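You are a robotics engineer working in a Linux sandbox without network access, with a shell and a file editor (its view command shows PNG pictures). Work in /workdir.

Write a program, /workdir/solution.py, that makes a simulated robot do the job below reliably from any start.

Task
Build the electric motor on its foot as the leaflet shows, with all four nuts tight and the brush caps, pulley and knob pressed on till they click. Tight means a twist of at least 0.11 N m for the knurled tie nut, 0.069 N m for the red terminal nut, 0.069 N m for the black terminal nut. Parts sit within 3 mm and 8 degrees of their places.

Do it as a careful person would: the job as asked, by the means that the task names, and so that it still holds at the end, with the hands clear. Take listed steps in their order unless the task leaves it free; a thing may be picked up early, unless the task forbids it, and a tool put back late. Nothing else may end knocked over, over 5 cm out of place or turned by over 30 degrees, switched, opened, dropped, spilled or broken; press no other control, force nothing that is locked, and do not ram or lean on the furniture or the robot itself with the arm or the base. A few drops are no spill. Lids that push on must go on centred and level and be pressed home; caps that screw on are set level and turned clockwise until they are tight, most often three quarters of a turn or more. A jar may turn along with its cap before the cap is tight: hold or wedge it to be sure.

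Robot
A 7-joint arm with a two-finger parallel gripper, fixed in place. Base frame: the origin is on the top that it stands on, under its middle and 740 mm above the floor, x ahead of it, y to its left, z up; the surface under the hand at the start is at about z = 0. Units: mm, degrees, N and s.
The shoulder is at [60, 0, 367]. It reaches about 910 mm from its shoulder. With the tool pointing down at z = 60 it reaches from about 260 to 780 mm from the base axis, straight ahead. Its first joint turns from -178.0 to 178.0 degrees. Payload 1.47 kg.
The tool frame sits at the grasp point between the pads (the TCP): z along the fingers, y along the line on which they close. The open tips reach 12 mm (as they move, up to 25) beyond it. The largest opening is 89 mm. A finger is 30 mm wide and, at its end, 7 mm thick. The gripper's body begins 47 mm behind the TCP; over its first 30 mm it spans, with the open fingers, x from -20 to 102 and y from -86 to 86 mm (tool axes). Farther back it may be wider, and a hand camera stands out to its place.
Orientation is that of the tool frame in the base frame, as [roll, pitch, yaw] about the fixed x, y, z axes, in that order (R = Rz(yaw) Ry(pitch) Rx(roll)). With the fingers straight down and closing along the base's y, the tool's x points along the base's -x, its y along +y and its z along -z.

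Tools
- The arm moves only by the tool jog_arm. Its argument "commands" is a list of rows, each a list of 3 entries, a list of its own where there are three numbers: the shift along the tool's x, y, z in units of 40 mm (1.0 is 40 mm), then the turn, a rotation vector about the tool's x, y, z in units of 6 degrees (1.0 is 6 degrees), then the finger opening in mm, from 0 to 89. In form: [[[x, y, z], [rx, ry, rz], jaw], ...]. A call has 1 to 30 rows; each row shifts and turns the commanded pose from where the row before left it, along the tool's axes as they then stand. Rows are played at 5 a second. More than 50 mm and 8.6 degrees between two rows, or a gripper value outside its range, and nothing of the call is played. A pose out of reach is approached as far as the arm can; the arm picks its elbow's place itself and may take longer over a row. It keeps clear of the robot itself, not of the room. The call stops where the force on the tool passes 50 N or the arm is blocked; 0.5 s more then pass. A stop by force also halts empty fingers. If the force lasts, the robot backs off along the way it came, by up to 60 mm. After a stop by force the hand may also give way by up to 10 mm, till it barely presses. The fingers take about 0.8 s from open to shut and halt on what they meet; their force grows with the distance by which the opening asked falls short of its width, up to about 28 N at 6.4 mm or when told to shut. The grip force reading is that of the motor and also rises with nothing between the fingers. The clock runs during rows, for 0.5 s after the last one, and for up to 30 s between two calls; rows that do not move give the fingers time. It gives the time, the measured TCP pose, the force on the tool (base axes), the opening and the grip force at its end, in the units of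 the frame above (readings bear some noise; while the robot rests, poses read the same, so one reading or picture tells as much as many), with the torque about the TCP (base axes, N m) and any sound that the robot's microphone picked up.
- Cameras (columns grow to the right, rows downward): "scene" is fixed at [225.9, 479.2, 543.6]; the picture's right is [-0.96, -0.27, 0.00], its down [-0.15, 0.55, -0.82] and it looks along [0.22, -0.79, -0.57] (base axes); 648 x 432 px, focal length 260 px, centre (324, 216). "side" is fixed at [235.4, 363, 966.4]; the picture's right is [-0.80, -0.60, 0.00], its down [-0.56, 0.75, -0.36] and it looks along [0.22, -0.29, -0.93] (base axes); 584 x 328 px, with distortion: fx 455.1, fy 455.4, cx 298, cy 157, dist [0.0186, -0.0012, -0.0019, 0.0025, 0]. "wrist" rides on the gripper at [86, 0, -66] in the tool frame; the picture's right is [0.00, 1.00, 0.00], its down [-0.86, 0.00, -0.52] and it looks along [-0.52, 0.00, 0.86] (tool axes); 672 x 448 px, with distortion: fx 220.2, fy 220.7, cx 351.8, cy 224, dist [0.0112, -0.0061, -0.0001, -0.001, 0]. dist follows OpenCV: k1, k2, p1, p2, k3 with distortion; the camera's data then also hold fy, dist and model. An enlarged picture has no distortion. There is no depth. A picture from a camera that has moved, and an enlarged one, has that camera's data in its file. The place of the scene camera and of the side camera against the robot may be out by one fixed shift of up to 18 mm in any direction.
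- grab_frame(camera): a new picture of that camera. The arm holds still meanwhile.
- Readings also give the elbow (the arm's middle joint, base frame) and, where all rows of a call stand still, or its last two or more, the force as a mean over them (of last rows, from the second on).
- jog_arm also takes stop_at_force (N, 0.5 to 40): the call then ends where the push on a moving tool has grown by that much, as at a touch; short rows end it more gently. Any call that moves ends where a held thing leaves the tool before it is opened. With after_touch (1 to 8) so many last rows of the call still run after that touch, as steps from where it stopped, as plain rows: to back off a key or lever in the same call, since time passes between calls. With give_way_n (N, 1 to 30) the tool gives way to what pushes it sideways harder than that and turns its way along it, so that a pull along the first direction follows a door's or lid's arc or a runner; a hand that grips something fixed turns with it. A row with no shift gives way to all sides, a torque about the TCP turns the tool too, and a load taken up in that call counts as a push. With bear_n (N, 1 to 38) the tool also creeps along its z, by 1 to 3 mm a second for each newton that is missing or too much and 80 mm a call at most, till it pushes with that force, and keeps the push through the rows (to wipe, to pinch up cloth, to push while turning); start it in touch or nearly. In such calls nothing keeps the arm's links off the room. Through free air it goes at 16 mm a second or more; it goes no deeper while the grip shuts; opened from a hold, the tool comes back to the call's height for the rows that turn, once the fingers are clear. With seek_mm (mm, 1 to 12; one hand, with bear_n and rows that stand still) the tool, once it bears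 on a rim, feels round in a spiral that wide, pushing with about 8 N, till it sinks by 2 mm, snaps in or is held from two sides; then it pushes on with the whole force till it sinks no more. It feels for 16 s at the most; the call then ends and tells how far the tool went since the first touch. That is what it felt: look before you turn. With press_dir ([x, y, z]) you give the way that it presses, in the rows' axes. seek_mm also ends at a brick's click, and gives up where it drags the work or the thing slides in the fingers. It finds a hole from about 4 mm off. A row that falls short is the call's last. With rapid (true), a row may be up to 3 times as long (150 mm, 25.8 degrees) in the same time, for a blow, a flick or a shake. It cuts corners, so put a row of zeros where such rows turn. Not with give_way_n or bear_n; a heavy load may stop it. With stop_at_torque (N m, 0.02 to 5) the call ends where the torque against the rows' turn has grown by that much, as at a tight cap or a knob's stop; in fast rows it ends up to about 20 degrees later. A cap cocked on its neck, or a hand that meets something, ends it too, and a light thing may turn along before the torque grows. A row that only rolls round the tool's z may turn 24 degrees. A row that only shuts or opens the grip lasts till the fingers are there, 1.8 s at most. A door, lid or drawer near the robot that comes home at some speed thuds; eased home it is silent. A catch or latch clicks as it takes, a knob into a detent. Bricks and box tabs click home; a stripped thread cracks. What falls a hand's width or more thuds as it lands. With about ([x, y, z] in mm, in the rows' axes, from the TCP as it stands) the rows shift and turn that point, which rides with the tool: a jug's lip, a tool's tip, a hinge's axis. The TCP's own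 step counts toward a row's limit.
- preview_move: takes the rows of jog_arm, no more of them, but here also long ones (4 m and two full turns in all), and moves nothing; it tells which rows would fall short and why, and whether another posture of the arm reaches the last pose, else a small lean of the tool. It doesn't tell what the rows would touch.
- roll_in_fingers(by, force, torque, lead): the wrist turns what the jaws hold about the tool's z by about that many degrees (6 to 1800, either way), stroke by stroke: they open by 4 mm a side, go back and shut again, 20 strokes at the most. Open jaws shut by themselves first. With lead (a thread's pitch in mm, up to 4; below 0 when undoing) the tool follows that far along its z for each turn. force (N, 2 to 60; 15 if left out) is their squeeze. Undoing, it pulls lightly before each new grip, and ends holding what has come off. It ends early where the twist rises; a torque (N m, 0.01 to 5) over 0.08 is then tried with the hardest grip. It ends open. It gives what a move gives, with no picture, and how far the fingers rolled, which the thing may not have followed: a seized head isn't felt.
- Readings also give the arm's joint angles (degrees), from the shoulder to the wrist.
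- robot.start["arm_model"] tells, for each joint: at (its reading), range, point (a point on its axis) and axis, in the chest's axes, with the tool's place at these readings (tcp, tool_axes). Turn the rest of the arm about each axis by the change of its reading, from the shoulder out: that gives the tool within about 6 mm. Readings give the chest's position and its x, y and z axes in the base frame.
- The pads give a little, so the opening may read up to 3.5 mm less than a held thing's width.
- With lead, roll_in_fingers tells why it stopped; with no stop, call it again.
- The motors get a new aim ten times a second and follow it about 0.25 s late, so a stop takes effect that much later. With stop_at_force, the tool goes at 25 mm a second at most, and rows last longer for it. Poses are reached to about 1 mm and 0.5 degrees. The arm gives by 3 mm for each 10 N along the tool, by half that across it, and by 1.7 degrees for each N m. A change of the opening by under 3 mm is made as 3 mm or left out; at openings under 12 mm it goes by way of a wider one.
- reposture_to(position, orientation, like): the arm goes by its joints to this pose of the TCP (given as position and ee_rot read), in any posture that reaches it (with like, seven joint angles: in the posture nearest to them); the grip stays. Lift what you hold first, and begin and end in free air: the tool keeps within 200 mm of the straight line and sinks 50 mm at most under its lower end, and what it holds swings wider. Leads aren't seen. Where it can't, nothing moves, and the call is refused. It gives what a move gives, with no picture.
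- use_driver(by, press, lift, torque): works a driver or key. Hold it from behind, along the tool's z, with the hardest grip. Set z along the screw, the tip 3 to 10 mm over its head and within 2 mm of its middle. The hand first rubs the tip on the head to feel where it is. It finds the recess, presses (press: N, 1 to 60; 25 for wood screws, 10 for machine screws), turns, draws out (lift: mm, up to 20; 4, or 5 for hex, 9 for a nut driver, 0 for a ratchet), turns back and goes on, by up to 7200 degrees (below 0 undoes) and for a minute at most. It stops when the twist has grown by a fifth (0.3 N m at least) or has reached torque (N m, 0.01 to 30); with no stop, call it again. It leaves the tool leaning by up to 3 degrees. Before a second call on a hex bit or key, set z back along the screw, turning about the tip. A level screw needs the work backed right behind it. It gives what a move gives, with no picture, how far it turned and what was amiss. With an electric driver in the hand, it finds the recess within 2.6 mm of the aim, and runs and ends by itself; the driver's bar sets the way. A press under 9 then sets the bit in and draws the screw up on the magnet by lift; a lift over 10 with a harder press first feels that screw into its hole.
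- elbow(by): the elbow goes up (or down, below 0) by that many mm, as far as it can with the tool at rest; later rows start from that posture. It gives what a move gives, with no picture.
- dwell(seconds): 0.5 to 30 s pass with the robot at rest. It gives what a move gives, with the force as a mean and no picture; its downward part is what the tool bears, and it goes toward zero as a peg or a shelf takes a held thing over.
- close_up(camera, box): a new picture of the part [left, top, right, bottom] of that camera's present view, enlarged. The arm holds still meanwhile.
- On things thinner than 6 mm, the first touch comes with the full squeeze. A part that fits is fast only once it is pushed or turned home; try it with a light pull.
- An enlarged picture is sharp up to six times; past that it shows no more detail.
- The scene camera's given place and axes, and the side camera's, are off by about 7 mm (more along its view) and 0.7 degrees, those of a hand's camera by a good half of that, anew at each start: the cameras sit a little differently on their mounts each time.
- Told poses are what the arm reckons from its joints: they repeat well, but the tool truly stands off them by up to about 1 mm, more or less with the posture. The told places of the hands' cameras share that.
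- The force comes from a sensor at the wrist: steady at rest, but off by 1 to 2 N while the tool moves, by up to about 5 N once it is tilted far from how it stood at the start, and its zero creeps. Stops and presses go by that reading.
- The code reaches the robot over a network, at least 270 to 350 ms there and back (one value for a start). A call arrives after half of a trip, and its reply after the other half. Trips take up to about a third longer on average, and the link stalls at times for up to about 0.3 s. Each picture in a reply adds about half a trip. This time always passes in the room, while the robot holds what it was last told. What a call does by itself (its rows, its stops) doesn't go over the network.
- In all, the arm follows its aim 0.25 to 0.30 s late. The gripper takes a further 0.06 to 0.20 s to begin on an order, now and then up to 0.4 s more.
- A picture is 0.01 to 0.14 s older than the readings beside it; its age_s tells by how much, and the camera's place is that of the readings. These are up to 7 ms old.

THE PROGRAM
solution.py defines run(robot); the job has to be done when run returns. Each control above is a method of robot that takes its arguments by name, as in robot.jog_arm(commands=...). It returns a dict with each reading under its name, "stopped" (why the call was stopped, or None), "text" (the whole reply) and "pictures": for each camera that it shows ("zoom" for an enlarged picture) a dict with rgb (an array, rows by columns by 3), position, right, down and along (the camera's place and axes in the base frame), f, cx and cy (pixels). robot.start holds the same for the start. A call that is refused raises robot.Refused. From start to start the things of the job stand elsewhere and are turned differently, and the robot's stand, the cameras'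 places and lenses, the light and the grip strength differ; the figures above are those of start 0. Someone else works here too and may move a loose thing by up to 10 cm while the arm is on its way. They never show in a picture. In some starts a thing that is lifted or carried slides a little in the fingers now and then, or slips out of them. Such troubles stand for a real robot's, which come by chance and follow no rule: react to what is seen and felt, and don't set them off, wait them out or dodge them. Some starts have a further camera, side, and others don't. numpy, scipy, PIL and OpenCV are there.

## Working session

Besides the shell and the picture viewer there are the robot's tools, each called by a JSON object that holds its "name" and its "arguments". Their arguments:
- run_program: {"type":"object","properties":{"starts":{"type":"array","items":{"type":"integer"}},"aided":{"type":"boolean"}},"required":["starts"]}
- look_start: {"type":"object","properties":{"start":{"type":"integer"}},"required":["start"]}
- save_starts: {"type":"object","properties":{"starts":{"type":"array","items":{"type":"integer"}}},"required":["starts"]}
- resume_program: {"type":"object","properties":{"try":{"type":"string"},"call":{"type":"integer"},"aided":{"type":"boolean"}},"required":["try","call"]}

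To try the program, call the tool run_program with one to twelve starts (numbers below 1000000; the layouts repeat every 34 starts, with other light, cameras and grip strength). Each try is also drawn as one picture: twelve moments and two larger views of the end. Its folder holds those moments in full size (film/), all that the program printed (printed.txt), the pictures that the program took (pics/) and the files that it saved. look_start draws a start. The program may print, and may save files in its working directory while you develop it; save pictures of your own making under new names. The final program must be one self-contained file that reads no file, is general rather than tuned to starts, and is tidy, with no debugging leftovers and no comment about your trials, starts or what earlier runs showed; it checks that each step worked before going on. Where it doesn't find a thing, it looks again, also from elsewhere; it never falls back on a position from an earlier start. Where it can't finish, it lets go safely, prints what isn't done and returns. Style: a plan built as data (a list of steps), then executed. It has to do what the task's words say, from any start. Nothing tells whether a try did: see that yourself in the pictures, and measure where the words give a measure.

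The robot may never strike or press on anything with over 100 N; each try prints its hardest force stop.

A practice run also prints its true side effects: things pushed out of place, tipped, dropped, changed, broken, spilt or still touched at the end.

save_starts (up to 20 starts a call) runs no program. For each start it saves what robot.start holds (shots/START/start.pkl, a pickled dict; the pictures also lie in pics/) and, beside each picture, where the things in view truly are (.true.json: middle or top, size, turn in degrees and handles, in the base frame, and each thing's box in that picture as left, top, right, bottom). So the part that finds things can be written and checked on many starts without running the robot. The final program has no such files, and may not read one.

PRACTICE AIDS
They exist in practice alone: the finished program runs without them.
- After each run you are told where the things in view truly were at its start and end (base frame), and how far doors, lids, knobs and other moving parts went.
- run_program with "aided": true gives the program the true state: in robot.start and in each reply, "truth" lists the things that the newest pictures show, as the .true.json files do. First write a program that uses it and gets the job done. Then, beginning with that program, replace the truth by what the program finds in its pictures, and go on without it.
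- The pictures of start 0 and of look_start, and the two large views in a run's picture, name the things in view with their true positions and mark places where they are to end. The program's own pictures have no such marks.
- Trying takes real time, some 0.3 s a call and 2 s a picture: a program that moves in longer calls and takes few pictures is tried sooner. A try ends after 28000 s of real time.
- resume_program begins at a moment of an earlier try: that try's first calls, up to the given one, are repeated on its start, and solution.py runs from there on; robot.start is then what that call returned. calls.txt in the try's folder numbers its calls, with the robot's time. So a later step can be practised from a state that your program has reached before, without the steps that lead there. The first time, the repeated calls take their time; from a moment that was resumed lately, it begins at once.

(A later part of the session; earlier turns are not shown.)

```bash
cd /workdir; wc -l src/*.py dev/hooks.py dev/common.py; cat src/80_fitter.py src/90_main.py
```

```text
   10 src/00_head.py
  216 src/10_geometry.py
   68 src/20_shapes.py
   38 src/25_plan.py
  136 src/30_view.py
  200 src/40_arm.py
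   39 src/45_eye.py
  103 src/50_foot.py
   98 src/60_room.py
  219 src/65_find.py
  103 src/70_survey.py
   92 src/75_grasp.py
  159 src/80_fitter.py
   10 src/90_main.py
   60 dev/hooks.py
   31 dev/common.py
 1582 total
# ---------------------------------------------------------------- the handwork

class Fitter:
    """Carries out the steps of the plan."""

    def __init__(self, arm, bench):
        self.arm, self.bench, self.linkage = arm, bench, arm.linkage
        self.held = self.grip = self.first_sight = None

    def carry_out(self, step):
        part = self.choose(step)
        self.arm.sounds.clear()
        self.pick(part, self.goals(step))
        self.insert(step)
        self.check(part, step, step.rest if step.torque or step.click else step.seat)
        if step.torque:
            self.screw(part, step)
        if step.click:
            self.press(part, step)
        if step.torque or step.click:
            self.check(part, step, step.seat)

    def goals(self, step):
        return turned_poses(step.part, self.bench.foot * flat(*step.at, step.rest))

    def choose(self, step):
        things = [thing for thing in self.bench.loose if thing.kind == step.part]
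        if not things:
            raise Trouble('it is not to be seen')
        return min(things, key=lambda thing: np.linalg.norm(thing.pose.p - self.bench.foot.p))

    def pick(self, thing, goals):
        arm, bench, width = self.arm, self.bench, GRIPS[thing.kind].width
        room, body = bench.room(thing), hand_around(thing.kind, OPEN_TO_TAKE)
        hand = choose_grip(self.linkage, room, thing, goals)
        if hand is None:
            raise Trouble('there is no room to take it')
        tool = thing.pose * hand
        clear = max(35, thing.pose(skin_of(thing.kind))[:, 2].max() - tool(body)[:, 2].min() + 10)
        arm.go(width + OPEN_TO_TAKE)
        travel(arm, bench.room(), way_up(self.linkage, room, tool, tool.p[2] + clear, body)[-1], body)
        view, turning = bench.picture_of(thing, 30), 0 if thing.round else 5
        fit = bench.fit(thing, view, [3, 3, 0, 0, 0, turning], 4)
        if fit.support < 0.4:
            raise Trouble('it is not where it was')
        thing.pose = fit.pose
        tool = thing.pose * hand
        way = way_up(self.linkage, room, tool, tool.p[2] + clear, body)[::-1]
        arm.go(way[0], None)
        if not arm.play(*way[1:], tool, None, step=4, stop_at_force=6):
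            raise Trouble('the fingers met something')
        arm.settle(tool, 0.6)
        arm.go(max(width - 8, 0), None)
        if abs(arm.gap - width) > 2.5:
            raise Trouble('the fingers did not close on it')
        view = bench.picture_of(thing)
        thing.pose = bench.fit(thing, view, [1, 1, 0, 0, 0, turning], 1.5).pose
        self.held, self.grip = thing, arm.tool.inverse() * thing.pose
        self.first_sight = self.sight_in_hand(view, 1.5).pose
        arm.go(arm.aim.raised(12), step=4)

    def sight_in_hand(self, view, reach):
        """The held part's pose in the tool's frame as one picture has it: good for changes, less so as such."""
        self.held.pose = self.arm.tool * self.grip
        fit = self.bench.fit(self.held, view, [3, 0.5, 3, 0, 6, 0], reach, self.arm.tool.R)
        return fit._replace(pose=self.arm.tool.inverse() * fit.pose)

    def check_hold(self):
        self.held.pose = self.arm.tool * self.grip
        if abs(self.arm.gap - GRIPS[self.held.kind].width) > 2.5:
            raise Trouble('it slipped out of the fingers')
        fit = self.sight_in_hand(self.bench.picture_of(self.held), 2.5)
        shift, angle = fit.pose.apart(self.first_sight)
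        if fit.support < 0.3 or shift > 1 or angle > 2:
            raise Trouble('it slid in the fingers')

    def height(self):
        return (self.arm.tool * self.grip).p[2]

    def insert(self, step):
        arm, bench, part = self.arm, self.bench, self.held
        room = bench.room(part)
        goal = easiest_goal(self.linkage, room, part.kind, self.grip, self.goals(step))[1]
        tool, way_in = goal * self.grip.inverse(), step.entry - step.rest
        body = np.vstack([hand_around(part.kind, 1), self.grip(skin_of(part.kind))])
        travel(arm, room, tool.raised(way_in + 20), body)
        self.check_hold()
        tip = next((thing.pose([0, 0, 86]) for thing in bench.built if thing.kind == 'armature'), None)
        if part.kind == 'brush plate':
            self.thread(tool.shifted(vec((tip - goal.p)[:2], way_in - 6)), 6, 0)
            arm.go(tool.raised(way_in - 8), step=1)
            self.thread(tool, None, 1.5)
        else:
            self.thread(tool, way_in, 1.5 if step.torque or step.click or step.rest == step.seat else 0)
        arm.go(GRIPS[part.kind].width + OPEN_TO_LEAVE, None)
        self.held, part.pose = None, goal
        bench.loose.remove(part)
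        bench.built.append(part)
        arm.go(arm.aim.raised(max(30, skin_of(part.kind)[:, 2].max() - GRIPS[part.kind].floor + 10)), None, step=12)

    def thread(self, tool, way_in, beyond):
        """Lowers the held part to where the tool has this pose, feeling for the hole wherever it stops short."""
        arm = self.arm
        if way_in is not None:
            arm.go(tool.raised(way_in + 4), None, step=6)
            arm.settle(tool.raised(way_in + 4))
        for attempt in range(4):
            arm.play(arm.aim.at_height(tool.p[2] - beyond), None, step=1, stop_at_force=4)
            if arm.tool.p[2] < tool.p[2] + 1.2:
                return
            if attempt < 3:
                arm.bear(4, 3, seek_mm=2 + attempt)
        raise Trouble('it does not go on')

    def check(self, part, step, height):
        """Looks whether the part sits at its place."""
        part.pose = part.pose.at_height(height)
        tilting = 3 if part.kind == 'armature' else 0
        fit = self.bench.fit(part, self.bench.picture_of(part), [0.3, 0.3, 2, tilting, tilting, 0], 4 if tilting else 2.5)
        if fit.support < 0.3 or fit.pose.apart(part.pose)[0] > 2.5:
            raise Trouble('it does not sit at its place')
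        if tilting:
            part.pose = fit.pose

    def screw(self, nut, step):
        """Turns the nut down stroke by stroke, till two strokes in a row end at the torque."""
        arm, bench = self.arm, self.bench
        stroke = choose_stroke(self.linkage, bench.room(nut), nut.kind, nut.pose.at_height(step.seat))
        travel(arm, bench.room(), stroke[0].raised(25), hand_around(nut.kind, OPEN_TO_LEAVE))
        if not arm.play(stroke[0], None, step=4, stop_at_force=6):
            raise Trouble('the fingers met something')
        turned, stops, opening = 0, 0, arm.jaw
        while stops < 2:
            if turned > 4000:
                raise Trouble('it does not get tight')
            arm.go(0, None)
            arm.play(*stroke[1::1 if stops else 2], stop_at_torque=step.torque)
            stops = stops + 1 if arm.stopped else 0
            reached = int(np.argmin([hand.apart(arm.tool)[1] for hand in stroke]))
            turned += 5 * max(reached, 1)
            arm.go(opening, *stroke[:reached][::-2], stroke[0])
        arm.go(arm.aim.raised(30), None, step=12)

    def press(self, part, step):
        """Presses on the part's top with the shut finger tips, harder and harder, till it clicks."""
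        arm, bench = self.arm, self.bench
        tool = choose_push(self.linkage, bench.room(part), part.pose([0, 0, skin_of(part.kind)[:, 2].max()]))
        arm.go(0)
        travel(arm, bench.room(), tool.raised(25), hand_points(0, 0))
        arm.go(tool.raised(5), None, step=6)
        arm.play(tool.raised(-4), step=1, stop_at_force=4)
        if not arm.stopped:
            raise Trouble('the fingers found nothing to press')
        for force in (12, 18, 24, 30, 36):
            if not any('snap' in sound for sound in arm.sounds):
                arm.bear(force, 8)
        arm.go(arm.aim.raised(5), arm.aim.raised(20), GRIPS[part.kind].width + OPEN_TO_LEAVE, None, step=6)
        if not any('snap' in sound for sound in arm.sounds):
            raise Trouble('it does not click')
def run(robot):
    arm, done = Arm(robot), 0
    try:
        fitter = Fitter(arm, Bench(arm, Eye(robot, arm)))
        for step in PLAN:
            fitter.carry_out(step)
            done += 1
        print('The motor is built.')
    except Trouble as trouble:
        print(f'Stopped: {trouble}. Not done: {", ".join(step.part for step in PLAN[done:])}.')
```

```bash
cd /workdir; for s in 34 37 38 43; do echo == $s; cat runs/025_start$s/trace.txt | cut -c1-220 | tail -60; done
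```

```text
== 34
#94 t123 stock missing [] low []
#94 t123 STEP 0 steel spacer sounds 
#94 t123   grip steel spacer at [-94. -68.   0.] lean 0 world 0 twist 22 margin 6 goal 4.01 off [-8.  0. 27.]
#99 t154   fit pick o001 sup 0.56 n 135 d [0.08 0.28 0.  ] [0. 0. 0.] paint 0.74
#104 t162   fit pick o002 sup 0.85 n 117 d [-0.59  0.23  0.  ] [0. 0. 0.] paint 0.36
#104 t162   fit sight_in_hand o003 sup 0.96 n 117 d [-0.64  0.03  0.8 ] [0.   1.35 0.  ] paint 0.36
#109 t169   fit sight_in_hand o004 sup 0.93 n 117 d [-0.61  0.03  0.33] [0.   1.68 0.  ] paint 0.62
#114 t189    play {'stop_at_force': 4} part [-42.3    0.26  13.7 ] F [-0.4  0.1  0.6] gap 13.9 stopped in row 8: the force  
#117 t192   fit check o005 sup 0.65 n 85 d [ 0.06 -0.01 -1.02] [0. 0. 0.] paint 0.42
#117 t192 STEP 1 steel spacer sounds 
#117 t192   grip steel spacer at [ -84. -225.    0.] lean 0 world 0 twist 4 margin 12 goal 4.01 off [ 0.  0. 27.]
#122 t201   fit pick o006 sup 0.06 n 134 d [-0.02 -0.13  0.  ] [0. 0. 0.] paint 0.92
#122 t201 TROUBLE it is not where it was in pick carry_out
== 37
#90 t120 stock missing [] low [('switch wheel', 0.45, 0)]
#90 t120 STEP 0 steel spacer sounds 
#90 t120   grip steel spacer at [   8. -123.    0.] lean 0 world 0 twist -4 margin 12 goal 4.01 off [ 0.  0. 27.]
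#95 t152   fit pick o001 sup 0.6 n 135 d [-0.67 -0.04  0.  ] [0. 0. 0.] paint 0.91
#99 t158   fit pick o002 sup 0.72 n 106 d [-0.24  0.1   0.  ] [0. 0. 0.] paint 0.47
#99 t158   fit sight_in_hand o003 sup 0.88 n 107 d [-0.54  0.03  0.78] [ 0.    1.84 -0.  ] paint 0.38
#104 t167   fit sight_in_hand o004 sup 0.84 n 107 d [-0.56  0.03  0.69] [-0.    2.13 -0.  ] paint 0.41
#109 t187    play {'stop_at_force': 4} part [-42.13  -0.1   14.  ] F [-0.4 -0.4  0.4] gap 14.0 stopped in row 8: the force  
#112 t190   fit check o005 sup 0.72 n 82 d [-0.05  0.11 -0.58] [0. 0. 0.] paint 0.42
#112 t190 STEP 1 steel spacer sounds 
#112 t190   grip steel spacer at [-156.  -63.    0.] lean 0 world 0 twist -83 margin 12 goal 4.02 off [ 0.  0. 27.]
#117 t199   fit pick o006 sup 0.69 n 135 d [-0.08 -0.2   0.  ] [0. 0. 0.] paint 0.46
#121 t206   fit pick o007 sup 0.65 n 119 d [-0.17 -0.05  0.  ] [0. 0. 0.] paint 0.09
#121 t206   fit sight_in_hand o008 sup 0.84 n 119 d [-1.33 -0.07  1.57] [0.   1.73 0.  ] paint 0.09
#126 t214   fit sight_in_hand o009 sup 0.82 n 107 d [-1.34  0.37  1.55] [ 0.    1.84 -0.  ] paint 0.35
#131 t234    play {'stop_at_force': 4} part [41.57 -0.21 14.2 ] F [-0.5 -0.7  0.4] gap 14.0 stopped in row 8: the force  
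#134 t237   fit check o010 sup 0.66 n 79 d [ 0.24 -0.02 -0.44] [0. 0. 0.] paint 0.44
#134 t237 STEP 2 field core sounds 
#134 t237   grip field core at [-205. -208.    0.] lean 0 world 0 twist -84 margin 12 goal 1.15 off [ 0.  0. 25.]
#139 t247   fit pick o011 sup 0.96 n 767 d [ 0.05 -0.25  0.  ] [0.   0.   0.13] paint 0.6
#143 t254   fit pick o012 sup 0.95 n 664 d [-0.52  0.12  0.  ] [ 0.    0.   -0.03] paint 0.52
#143 t254   fit sight_in_hand o013 sup 0.96 n 663 d [ 0.09 -0.01 -0.13] [ 0.   -0.04  0.  ] paint 0.53
#148 t262   fit sight_in_hand o014 sup 0.19 n 662 d [ 1.82  0.26 -1.13] [-0.   0.2 -0. ] paint 0.55
#148 t262 TROUBLE it slid in the fingers in check_hold insert
== 38
#90 t110 stock missing [] low [('switch wheel', 0.43, 0)]
#90 t110 STEP 0 steel spacer sounds 
#90 t110   grip steel spacer at [-80. -90.   0.] lean 0 world 0 twist 37 margin 12 goal 4.0 off [-2.7 -7.5 27. ]
#95 t142   fit pick o001 sup 0.59 n 133 d [-0.35  0.26  0.  ] [0. 0. 0.] paint 0.59
#99 t148   fit pick o002 sup 0.73 n 107 d [ 0.28 -0.57  0.  ] [0. 0. 0.] paint 0.11
#99 t148   fit sight_in_hand o003 sup 0.77 n 116 d [-0.7   0.1   0.98] [0.   2.36 0.  ] paint 0.11
#104 t155   fit sight_in_hand o004 sup 0.65 n 113 d [-0.36  0.27 -0.42] [-0.   -1.06  0.  ] paint 0.59
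#104 t155 TROUBLE it slid in the fingers in check_hold insert
== 43
#94 t133 stock missing [] low []
#94 t133 STEP 0 steel spacer sounds 
#94 t133   grip steel spacer at [ 50. 113.   0.] lean 0 world 0 twist 4 margin 12 goal 4.01 off [ 0.  0. 27.]
#99 t162   fit pick o001 sup 0.54 n 135 d [-0.06 -0.54  0.  ] [0. 0. 0.] paint 0.76
#103 t169   fit pick o002 sup 0.67 n 116 d [-0.19  0.38  0.  ] [0. 0. 0.] paint 0.22
#103 t169   fit sight_in_hand o003 sup 0.95 n 109 d [-1.01  0.08  1.44] [-0.    1.85 -0.  ] paint 0.25
#108 t176   fit sight_in_hand o004 sup 0.83 n 108 d [-1.14  0.08  1.34] [ 0.    1.78 -0.  ] paint 0.58
#112 t194    play {'stop_at_force': 4} part [-41.65   0.04  14.1 ] F [-0.2  0.3  0.7] gap 14.1 stopped in row 8: the force  
#115 t198   fit check o005 sup 0.79 n 77 d [-0.02  0.31 -0.58] [0. 0. 0.] paint 0.44
#115 t198 STEP 1 steel spacer sounds 
#115 t198   grip steel spacer at [-102. -186.    0.] lean 0 world 0 twist 0 margin 12 goal 4.01 off [ 0.  0. 27.]
#120 t205   fit pick o006 sup 0.46 n 135 d [-0.15 -0.16  0.  ] [0. 0. 0.] paint 0.81
#124 t212   fit pick o007 sup 0.74 n 116 d [-0.18  0.65  0.  ] [0. 0. 0.] paint 0.46
#124 t212   fit sight_in_hand o008 sup 0.83 n 117 d [-0.91  0.12  1.29] [-0.    1.37 -0.  ] paint 0.5
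#129 t219   fit sight_in_hand o009 sup 0.82 n 107 d [-0.19  0.24  0.9 ] [-0.    1.75  0.  ] paint 0.67
#133 t237    play {'stop_at_force': 4} part [41.96  0.14 13.9 ] F [-1.  -0.1  2.7] gap 13.7 None 
#136 t241   fit check o010 sup 0.73 n 83 d [ 0.11  0.09 -1.05] [0. 0. 0.] paint 0.42
#136 t241 STEP 2 field core sounds 
#136 t241   grip field core at [-214.   12.    0.] lean 0 world 0 twist -57 margin 12 goal 1.15 off [ 0.  0. 25.]
#141 t249   fit pick o011 sup 0.91 n 736 d [ 0.46 -0.42  0.  ] [0.   0.   0.03] paint 0.8
#146 t257   fit pick o012 sup 0.97 n 666 d [0.06 0.34 0.  ] [ 0.    0.   -0.07] paint 0.51
#146 t257   fit sight_in_hand o013 sup 0.95 n 666 d [-0.1  -0.01  0.11] [-0.   -0.08 -0.  ] paint 0.5
#151 t264   fit sight_in_hand o014 sup 0.95 n 665 d [ 0.24  0.03 -0.27] [-0.   -0.03  0.  ] paint 0.56
#155 t281    play {'stop_at_force': 4} part [-0.03  0.09 26.  ] F [ 0.2 -0.4 -5.2] gap 54.0 stopped in row 25: the force 
#158 t284   fit check o015 sup 0.95 n 670 d [ 0.23  0.28 -0.35] [0. 0. 0.] paint 0.53
#158 t284 STEP 3 brass spacer sounds 
#158 t284   grip brass spacer at [-169.  -52.    0.] lean 0 world 0 twist 24 margin 12 goal 4.01 off [ 0.  0. 28.]
#163 t292   fit pick o016 sup 0.69 n 138 d [0.37 0.06 0.  ] [0. 0. 0.] paint 0.56
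#167 t299   fit pick o017 sup 0.69 n 121 d [-0.55 -0.25  0.  ] [0. 0. 0.] paint 0.36
#167 t299   fit sight_in_hand o018 sup 0.88 n 120 d [-1.12  0.13  1.56] [-0.    1.86 -0.  ] paint 0.37
#172 t306   fit sight_in_hand o019 sup 0.85 n 109 d [-1.18  0.33  1.77] [0.   1.67 0.  ] paint 0.47
#178 t322    play {'stop_at_force': 4} part [-41.68   0.36  43.9 ] F [-0.3  0.3  0.3] gap 14.1 stopped in row 7: the force  
#181 t325   fit check o020 sup 0.98 n 90 d [ 0.15  0.21 -0.04] [0. 0. 0.] paint 0.54
#181 t325 STEP 4 brass spacer sounds 
#181 t325   grip brass spacer at [-206. -238.    0.] lean 0 world 0 twist -2 margin 12 goal 4.01 off [ 0.  0. 28.]
#186 t335   fit pick o021 sup 0.69 n 138 d [-0.16 -0.58  0.  ] [0. 0. 0.] paint 0.71
#190 t341   fit pick o022 sup 0.71 n 121 d [-0.16  0.04  0.  ] [0. 0. 0.] paint 0.35
#190 t341   fit sight_in_hand o023 sup 0.8 n 120 d [-0.95  0.14  1.39] [-0.    1.56  0.  ] paint 0.36
#195 t352   fit sight_in_hand o024 sup 0.78 n 121 d [-0.58 -0.03  1.09] [-0.    1.82 -0.  ] paint 0.56
#198 t363    play {'stop_at_force': 4} part [41.96 -0.3  43.7 ] F [-0.2  0.1  1. ] gap 14.1 stopped in row 7: the force  
#201 t366   fit check o025 sup 0.88 n 82 d [ 0.25 -0.14 -0.77] [0. 0. 0.] paint 0.6
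#201 t366 STEP 5 field coil sounds 
#201 t366   grip field coil at [-70. -87.   0.] lean 0 world 0 twist 73 margin 12 goal 0.28 off [ 0.   0.  53.5]
#206 t374   fit pick o026 sup 0.89 n 253 d [ 0.23 -0.12  0.  ] [0.   0.   0.22] paint 0.6
#211 t383   fit pick o027 sup 0.74 n 204 d [ 0.26 -0.36  0.  ] [ 0.    0.   -0.11] paint 0.6
#211 t383   fit sight_in_hand o028 sup 0.91 n 204 d [0.02 0.03 0.31] [0.   0.44 0.  ] paint 0.59
#216 t391   fit sight_in_hand o029 sup 0.87 n 225 d [ 0.06  0.03 -0.2 ] [ 0.    0.26 -0.  ] paint 0.78
#218 t399    play {'stop_at_force': 4} part [-0.25 40.95 13.7 ] F [-0.4 -0.8  2.6] gap 59.3 None 
#221 t403   fit check o030 sup 0.78 n 222 d [-0.18 -0.04 -0.35] [0. 0. 0.] paint 0.74
#221 t403 STEP 6 armature sounds 
#221 t403   grip armature at [-172. -105.    0.] lean 0 world 0 twist 2 margin 12 goal 0.0 off [ 0.   0.  76.6]
#226 t410   fit pick o031 sup 0.92 n 265 d [ 0.58 -0.46  0.  ] [0. 0. 0.] paint 0.69
#230 t417   fit pick o032 sup 0.72 n 196 d [-0.15  0.14  0.  ] [0. 0. 0.] paint 0.43
#230 t417   fit sight_in_hand o033 sup 0.82 n 197 d [-0.6   0.07  0.79] [-0.  -0.6 -0. ] paint 0.42
#235 t425   fit sight_in_hand o034 sup 0.81 n 175 d [-0.13  0.18 -0.21] [-0.   -0.32 -0.  ] paint 0.49
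#235 t425 TROUBLE it slid in the fingers in check_hold insert
```

```bash
cd /workdir; cat src/00_head.py src/10_geometry.py src/20_shapes.py src/25_plan.py
```

```text
"""Builds the electric motor on its foot, step by step as the leaflet shows."""

from collections import namedtuple
from functools import lru_cache

import cv2
import numpy as np
from scipy import ndimage
from scipy.optimize import least_squares
from scipy.spatial.transform import Rotation
# ---------------------------------------------------------------- geometry

UP = np.array([0.0, 0.0, 1.0])


def vec(*parts):
    return np.hstack(parts).astype(float)


def unit(v):
    return v / np.maximum(np.linalg.norm(v, axis=-1, keepdims=True), 1e-12)


def wrap(angle, period=360.0):
    return (angle + period / 2) % period - period / 2


def bearing(v):
    return float(np.degrees(np.arctan2(v[1], v[0])))


def turn(degrees):
    """The rotation matrix of a rotation vector given in degrees."""
    return cv2.Rodrigues(np.radians(np.asarray(degrees, float)))[0]


def turn_of(matrix):
    return np.degrees(Rotation.from_matrix(matrix).as_rotvec())


def spin(yaw):
    return turn([0, 0, yaw])


def pointing_down(yaw):
    """Tool axes with the fingers straight down and the camera's side at this bearing."""
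    return spin(yaw) @ np.diag([1.0, -1.0, -1.0])


class Pose:
    """A place and three axes; calling it carries points out of its frame."""

    def __init__(self, p=(0, 0, 0), R=None):
        self.p = np.array(p, float)
        self.R = np.eye(3) if R is None else np.array(R, float)

    def __call__(self, points):
        return np.asarray(points, float) @ self.R.T + self.p

    def __mul__(self, other):
        return Pose(self(other.p), self.R @ other.R)

    def inside(self, points):
        return (np.asarray(points, float) - self.p) @ self.R

    def inverse(self):
        return Pose(-self.p @ self.R, self.R.T)

    def shifted(self, shift):
        return Pose(self.p + shift, self.R)

    def raised(self, height):
        return self.shifted(height * UP)

    def at_height(self, z):
        return Pose(vec(self.p[:2], z), self.R)

    def towards(self, other, share):
        return Pose(self.p + share * (other.p - self.p), self.R @ turn(share * turn_of(self.R.T @ other.R)))

    def apart(self, other):
        return np.linalg.norm(other.p - self.p), np.linalg.norm(turn_of(self.R.T @ other.R))

    @property
    def yaw(self):
        return bearing(self.R[:, 0])

    @property
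    def lean(self):
        return float(np.degrees(np.arccos(np.clip(self.R[2, 2], -1, 1))))


def flat(x, y, z=0.0, yaw=0.0):
    return Pose([x, y, z], spin(yaw))


def ring(radius, count):
    angle = (np.arange(count) + 0.5) * 2 * np.pi / count
    return radius * np.stack([np.cos(angle), np.sin(angle)], 1)


def lattice(*axes):
    return np.stack(np.meshgrid(*axes, indexing='ij'), -1)


def spread(low, high, step):
    return np.linspace(low, high, int(np.ceil((high - low) / step)) + 1)


def with_z(xy, z):
    xy = np.asarray(xy, float)
    return np.concatenate([xy, np.broadcast_to(np.asarray(z, float), xy.shape[:-1])[..., None]], -1)


class Solid:
    """An upright prism, round (a radius) or a polygon (anticlockwise), with round holes (x, y, radius).

    marks tells which of its edges a picture shows well: t top rim, b bottom rim, s sides, h holes.
    """

    def __init__(self, outline, low, high, at=(0, 0), holes=(), marks='tbsh'):
        self.round = np.isscalar(outline)
        self.corners = (ring(outline, 24) if self.round else np.array(outline, float)) + at
        self.middle = self.corners.mean(0)
        self.radius = np.linalg.norm(self.corners - self.middle, axis=1).max()
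        self.low, self.high, self.holes, self.marks = low, high, holes, marks

    def beyond(self, xy):
        """How far these points lie outside the outline (below 0 inside)."""
        if self.round:
            return np.linalg.norm(xy - self.middle, axis=-1) - self.radius
        side = np.roll(self.corners, -1, 0) - self.corners
        rel = xy[..., None, :] - self.corners
        along = np.clip((rel * side).sum(-1) / (side * side).sum(-1), 0, 1)
        distance = np.linalg.norm(rel - along[..., None] * side, axis=-1).min(-1)
        straddles = (rel[..., 1] >= 0) != (rel[..., 1] >= side[:, 1])
        left = (rel[..., 0] * side[:, 1] - rel[..., 1] * side[:, 0]) * np.sign(side[:, 1]) < 0
        return np.where((straddles & left).sum(-1) % 2 == 1, -distance, distance)

    def distance(self, points):
        out = self.beyond(points[..., :2])
        over = np.maximum(points[..., 2] - self.high, self.low - points[..., 2])
        return np.hypot(np.maximum(out, 0), np.maximum(over, 0)) + np.minimum(np.maximum(out, over), 0)

    def hides(self, points, eye, slack=-0.15):
        """Whether the solid, grown by slack, stands between these points and the eye."""
        ray = eye - points
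        rise = np.where(np.abs(ray[:, 2]) < 1e-6, 1e-6, ray[:, 2])
        ends = (np.array([[self.low - slack], [self.high + slack]]) - points[:, 2]) / rise
        first, last = np.clip(ends.min(0), 0, 1), np.clip(ends.max(0), 0, 1)
        across, offset = ray[:, :2], points[:, :2] - self.middle
        nearest = np.clip(-(offset * across).sum(1) / ((across * across).sum(1) + 1e-9), first, last)
        hit = (last > first) & (np.linalg.norm(offset + nearest[:, None] * across, axis=1) < self.radius + slack)
        if not self.round and hit.any():
            share = first[hit, None] + (last - first)[hit, None] * np.linspace(0, 1, 9)
            hit[hit] = self.beyond(points[hit, None, :2] + share[..., None] * across[hit, None]).min(1) < slack
        return hit

    def rim(self, step):
        """Points along the outline and the way that it runs there."""
        if self.round:
            return circle_rim(self.middle, self.radius, step)
        points, ways = [], []
        for a, b in zip(self.corners, np.roll(self.corners, -1, 0)):
            count = max(1, int(np.linalg.norm(b - a) / step))
            points.append(a + (b - a) * ((np.arange(count) + 0.5) / count)[:, None])
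            ways.append(np.tile(unit(b - a), (count, 1)))
        return np.vstack(points), np.vstack(ways)

    def skin(self, step):
        """Points all over its outside."""
        low, high = self.corners.min(0), self.corners.max(0)
        face = lattice(*[spread(a, b, step) for a, b in zip(low, high)]).reshape(-1, 2)
        face = face[self.beyond(face) < 0.01]
        rim = self.rim(step)[0]
        return np.vstack([with_z(face, self.low), with_z(face, self.high)]
                         + [with_z(rim, z) for z in spread(self.low, self.high, step)])

    def edges(self, eye, step):
        """Lists of (points, directions) on the edges that face the eye."""
        found = []
        xy, way = self.rim(step)
        facing = ((eye[:2] - xy) * way[:, ::-1] * [1, -1]).sum(1) > 0
        for mark, z, open_side in (('t', self.high, eye[2] > self.high), ('b', self.low, eye[2] < self.low)):
            if mark in self.marks:
                keep = facing | open_side
                found.append((with_z(xy[keep], z), with_z(way[keep], 0)))
        if 'h' in self.marks and not self.low <= eye[2] <= self.high:
            for x, y, radius in self.holes:
                xy, way = circle_rim(np.array([x, y]), radius, step * 0.6)
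                found.append((with_z(xy, self.high if eye[2] > self.high else self.low), with_z(way, 0)))
        reach = np.linalg.norm(eye[:2] - self.middle)
        if 's' in self.marks and self.round and reach > 2 * self.radius:
            to_eye, sine = unit(eye[:2] - self.middle), self.radius / reach
            count = max(1, int((self.high - self.low) * reach / np.linalg.norm(eye - vec(self.middle, 0)) / step))
            z = self.low + (self.high - self.low) * (np.arange(count) + 0.5) / count
            for side in (-1, 1):
                out = sine * to_eye + side * np.sqrt(1 - sine ** 2) * to_eye[::-1] * [-1, 1]
                found.append((with_z(np.tile(self.middle + self.radius * out, (count, 1)), z), np.tile(UP, (count, 1))))
        return found


def circle_rim(centre, radius, step):
    out = ring(1.0, max(10, int(2 * np.pi * radius / step)))
    return centre + radius * out, out[:, ::-1] * [-1, 1]


def slab(length, width, corner=0.0):
    x, y = length / 2, width / 2
    if not corner:
        return [(x, -y), (x, y), (-x, y), (-x, -y)]
    return mirrored([(x - corner, -y), (x, corner - y), (x, y - corner), (x - corner, y)])


def mirrored(half):
    return list(half) + [(-x, y) for x, y in reversed(half)]


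def hidden(points, eye, screens, slack=-0.15):
    """Which points the (pose, solids) pairs hide from the eye."""
    out = np.zeros(len(points), bool)
    for pose, solids in screens:
        local, local_eye = pose.inside(points), pose.inside(eye)
        for solid in solids:
            out |= solid.hides(local, local_eye, slack)
    return out
# ---------------------------------------------------------------- the kit

PLATE_TOP = 14.0
ROD, PIN, HOLDER, FRONT = 42.0, (24.0, 41.0), 13.0, -52.0
RED_POST, BLACK_POST, SWITCH_POST = (-58.0, FRONT), (-14.0, FRONT), (48.0, FRONT)


def post(radius, low, tip, flat_radius, at=(0, 0)):
    """A pin with a pointed end."""
    return [Solid(radius, low, tip - 2.2, at, marks='s'), Solid(flat_radius, tip - 2.2, tip, at, marks='t')]


FOOT = [Solid(slab(152, 132, 3), 0, 13, (0, -6.3), marks=''),
        Solid(slab(146, 126, 3), 13, PLATE_TOP, (0, -6.3), marks=''),
        Solid(slab(190, 18), 0, 5, marks=''),
        Solid(9, PLATE_TOP, 24, holes=[(0, 0, 2.2)]),
        Solid(11, PLATE_TOP, 19, RED_POST), Solid(11, PLATE_TOP, 19, BLACK_POST),
        Solid(17, PLATE_TOP, 17, SWITCH_POST),
        *post(2.5, 19, 26, 1.4, RED_POST), *post(2.5, 19, 26, 1.4, BLACK_POST), *post(2, 17, 38, 0.9, SWITCH_POST),
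        *post(2.5, PLATE_TOP, 75, 1.4, (-ROD, 0)), *post(2.5, PLATE_TOP, 75, 1.4, (ROD, 0)),
        *post(2, PLATE_TOP, 34, 0.9, (-PIN[0], PIN[1])), *post(2, PLATE_TOP, 34, 0.9, PIN)]
FOOT_HOLES = np.array([(12.7 * i, 12.7 * j - 6.0, PLATE_TOP - 0.5) for i in range(-5, 6) for j in range(-4, 5)
                       if (j > -3 or 0 <= i <= 2) and not (j in (0, 1) and abs(i) in (0, 3))])

SHAPES = {
    'steel spacer': [Solid(6.9, 0, 11.9, holes=[(0, 0, 3)])],
    'brass spacer': [Solid(6.9, 0, 15.9, holes=[(0, 0, 3)])],
    'field core': [Solid(mirrored([(30, -27), (52, -14), (52, 14), (41, 20.5), (41, 50), (38, 53), (30.5, 53),
                                   (30.5, 27)]), 0, 18, holes=[(-ROD, 0, 2.8), (ROD, 0, 2.8), (0, 0, 19.5)])],
    'field coil': [Solid(slab(11, 24, 1.5), 0, 43, (x, 0), [(x, 0, 2.4)]) for x in (-24, 24)]
    + [Solid(slab(37, 17), 13, 29, marks='')],
    'armature': [Solid(17, 33, 39.6, marks='ts'), Solid(18, 12, 29, marks='bs'), Solid(2, 0, 12, marks=''),
                 *post(2, 39.6, 86, 0.9)],
    'brush plate': [Solid(mirrored([(16, -24), (53, -9), (53, 9), (16, 24)]), 0, 2.9, marks='th',
                          holes=[(-ROD, 0, 2.9), (ROD, 0, 2.9), (0, 0, 2.4)])]
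    + [Solid(4.8, 2.9, 11, (0, y), [(0, y, 3.3)], marks='th') for y in (-HOLDER, HOLDER)],
    'tie nut': [Solid(9.6, 0, 10, holes=[(0, 0, 2.8)])],
    'carbon brush': [Solid(3, 0, 24)],
    'brush cap': [Solid(7, 0, 16.5)],
    'pulley': [Solid(13, 0, 9.3), Solid(6, 9.3, 12.8)],
    'red nut': [Solid(9.3, 0, 12, holes=[(0, 0, 2.85)])],
    'black nut': [Solid(9.3, 0, 12, holes=[(0, 0, 2.85)])],
    'switch wheel': [Solid(15.5, 0, 2.5, marks='t'), Solid(6.8, 2.5, 12, holes=[(0, 0, 2.4)])],
    'switch knob': [Solid(8, 0, 11.5), Solid(6.5, 11.5, 13, marks='t')],
    'brush block': [Solid(slab(72, 28, 3), 0, 12)],
    'spare block': [Solid(slab(48, 48, 3), 0, 13, holes=[(0, 0, 2.2)])],
}

# Lightness, red against green and yellow against blue of each kind, as against the bench.
PAINTS = {
    'steel spacer': (-0.2, 0.02, 0.01), 'brass spacer': (-0.3, 0.15, 0.38), 'field core': (-0.15, 0.05, 0.04),
    'field coil': (-0.6, 0.39, 0.18), 'armature': (-0.35, 0.18, 0.11), 'brush plate': (-0.25, 0.37, 0.17),
    'tie nut': (-0.1, 0.13, 0.42), 'carbon brush': (-0.4, 0.06, 0.03), 'brush cap': (-0.65, 0.02, 0.01),
    'pulley': (-0.2, -0.27, 0.02), 'red nut': (-0.45, 0.67, 0.03), 'black nut': (-0.65, 0.02, 0.01),
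    'switch wheel': (0, 0.43, 0.4), 'switch knob': (0, 0.08, 0.15), 'brush block': (0, 0.3, 0.35),
    'spare block': (0, 0.3, 0.35),
}

# How things may rest, as (tilt, height of what they rest on): the usual way first, then on a side or upside down.
RESTS = {kind: [((0, 0), 0), ((0, 90), 0), ((0, 180), 0)] for kind in SHAPES}
RESTS.update({
    'field core': [((0, 0), 0), ((0, 180), 0)],
    'field coil': [((0, 0), 0), ((90, 0), 0), ((180, 0), 0)],
    'armature': [((0, 0), 0), ((0, 35), 0), ((0, 90), 0)],
    'brush plate': [((0, 0), 9), ((0, 0), 0), ((0, 180), 0)],
    'carbon brush': [((0, 90), 0), ((0, 0), 0)],
    'brush block': [((0, 0), 0)], 'spare block': [((0, 0), 0)],
})
# How a part is gripped: across this width, the finger tips this high over its underside (a leaning hand's lower
# corner no lower than floor), closing along this bearing of its own frame (None for round parts).
Grip = namedtuple('Grip', 'width tips floor closing')
GRIPS = {
    'steel spacer': Grip(13.8, 2, 1.6, None), 'brass spacer': Grip(13.8, 3, 1.6, None),
    'field core': Grip(54, 3, 1.6, 90), 'field coil': Grip(59, 32.5, 32, 0), 'armature': Grip(4, 52, 44, None),
    'brush plate': Grip(48, -3, -7.4, 90), 'tie nut': Grip(19.2, 2, 1.6, None), 'carbon brush': Grip(6, 14, 13, None),
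    'brush cap': Grip(14, 4, 2, None), 'pulley': Grip(26, 1.6, 1.6, None), 'red nut': Grip(19.4, 2.5, 1.6, None),
    'black nut': Grip(19.4, 2.5, 1.6, None), 'switch wheel': Grip(13.6, 4.2, 4, None),
    'switch knob': Grip(16, 2.5, 1.6, None),
}

# ---------------------------------------------------------------- the plan

# A step sets a part at a place of the foot. Its underside meets the pin or hole at the height entry, is let go at
# rest and ends at seat: by itself, screwed down to a torque (N m), or pressed till it clicks.
Step = namedtuple('Step', 'part at entry rest seat torque click', defaults=(0, False))
PLAN = [
    Step('steel spacer', (-ROD, 0), 75, 14, 14),
    Step('steel spacer', (ROD, 0), 75, 14, 14),
    Step('field core', (0, 0), 75, 26, 26),
    Step('brass spacer', (-ROD, 0), 75, 44, 44),
    Step('brass spacer', (ROD, 0), 75, 44, 44),
    Step('field coil', (0, PIN[1]), 34, 14, 14),
    Step('armature', (0, 0), 34, 16, 16),
    Step('brush plate', (0, 0), 102, 60, 60),
    Step('tie nut', (-ROD, 0), 75, 68, 63, torque=0.15),
    Step('tie nut', (ROD, 0), 75, 68, 63, torque=0.15),
    Step('carbon brush', (0, HOLDER), 71, 60, 55.6),
    Step('carbon brush', (0, -HOLDER), 71, 60, 55.6),
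    Step('brush cap', (0, HOLDER), 79.6, 67.2, 66, click=True),
    Step('brush cap', (0, -HOLDER), 79.6, 67.2, 66, click=True),
    Step('pulley', (0, 0), 102, 93.5, 92.3, click=True),
    Step('black nut', BLACK_POST, 26, 24, 19, torque=0.11),
    Step('red nut', RED_POST, 26, 24, 19, torque=0.11),
    Step('switch wheel', SWITCH_POST, 38, 17, 17),
    Step('switch knob', SWITCH_POST, 38, 30.4, 29.3, click=True),
]
```

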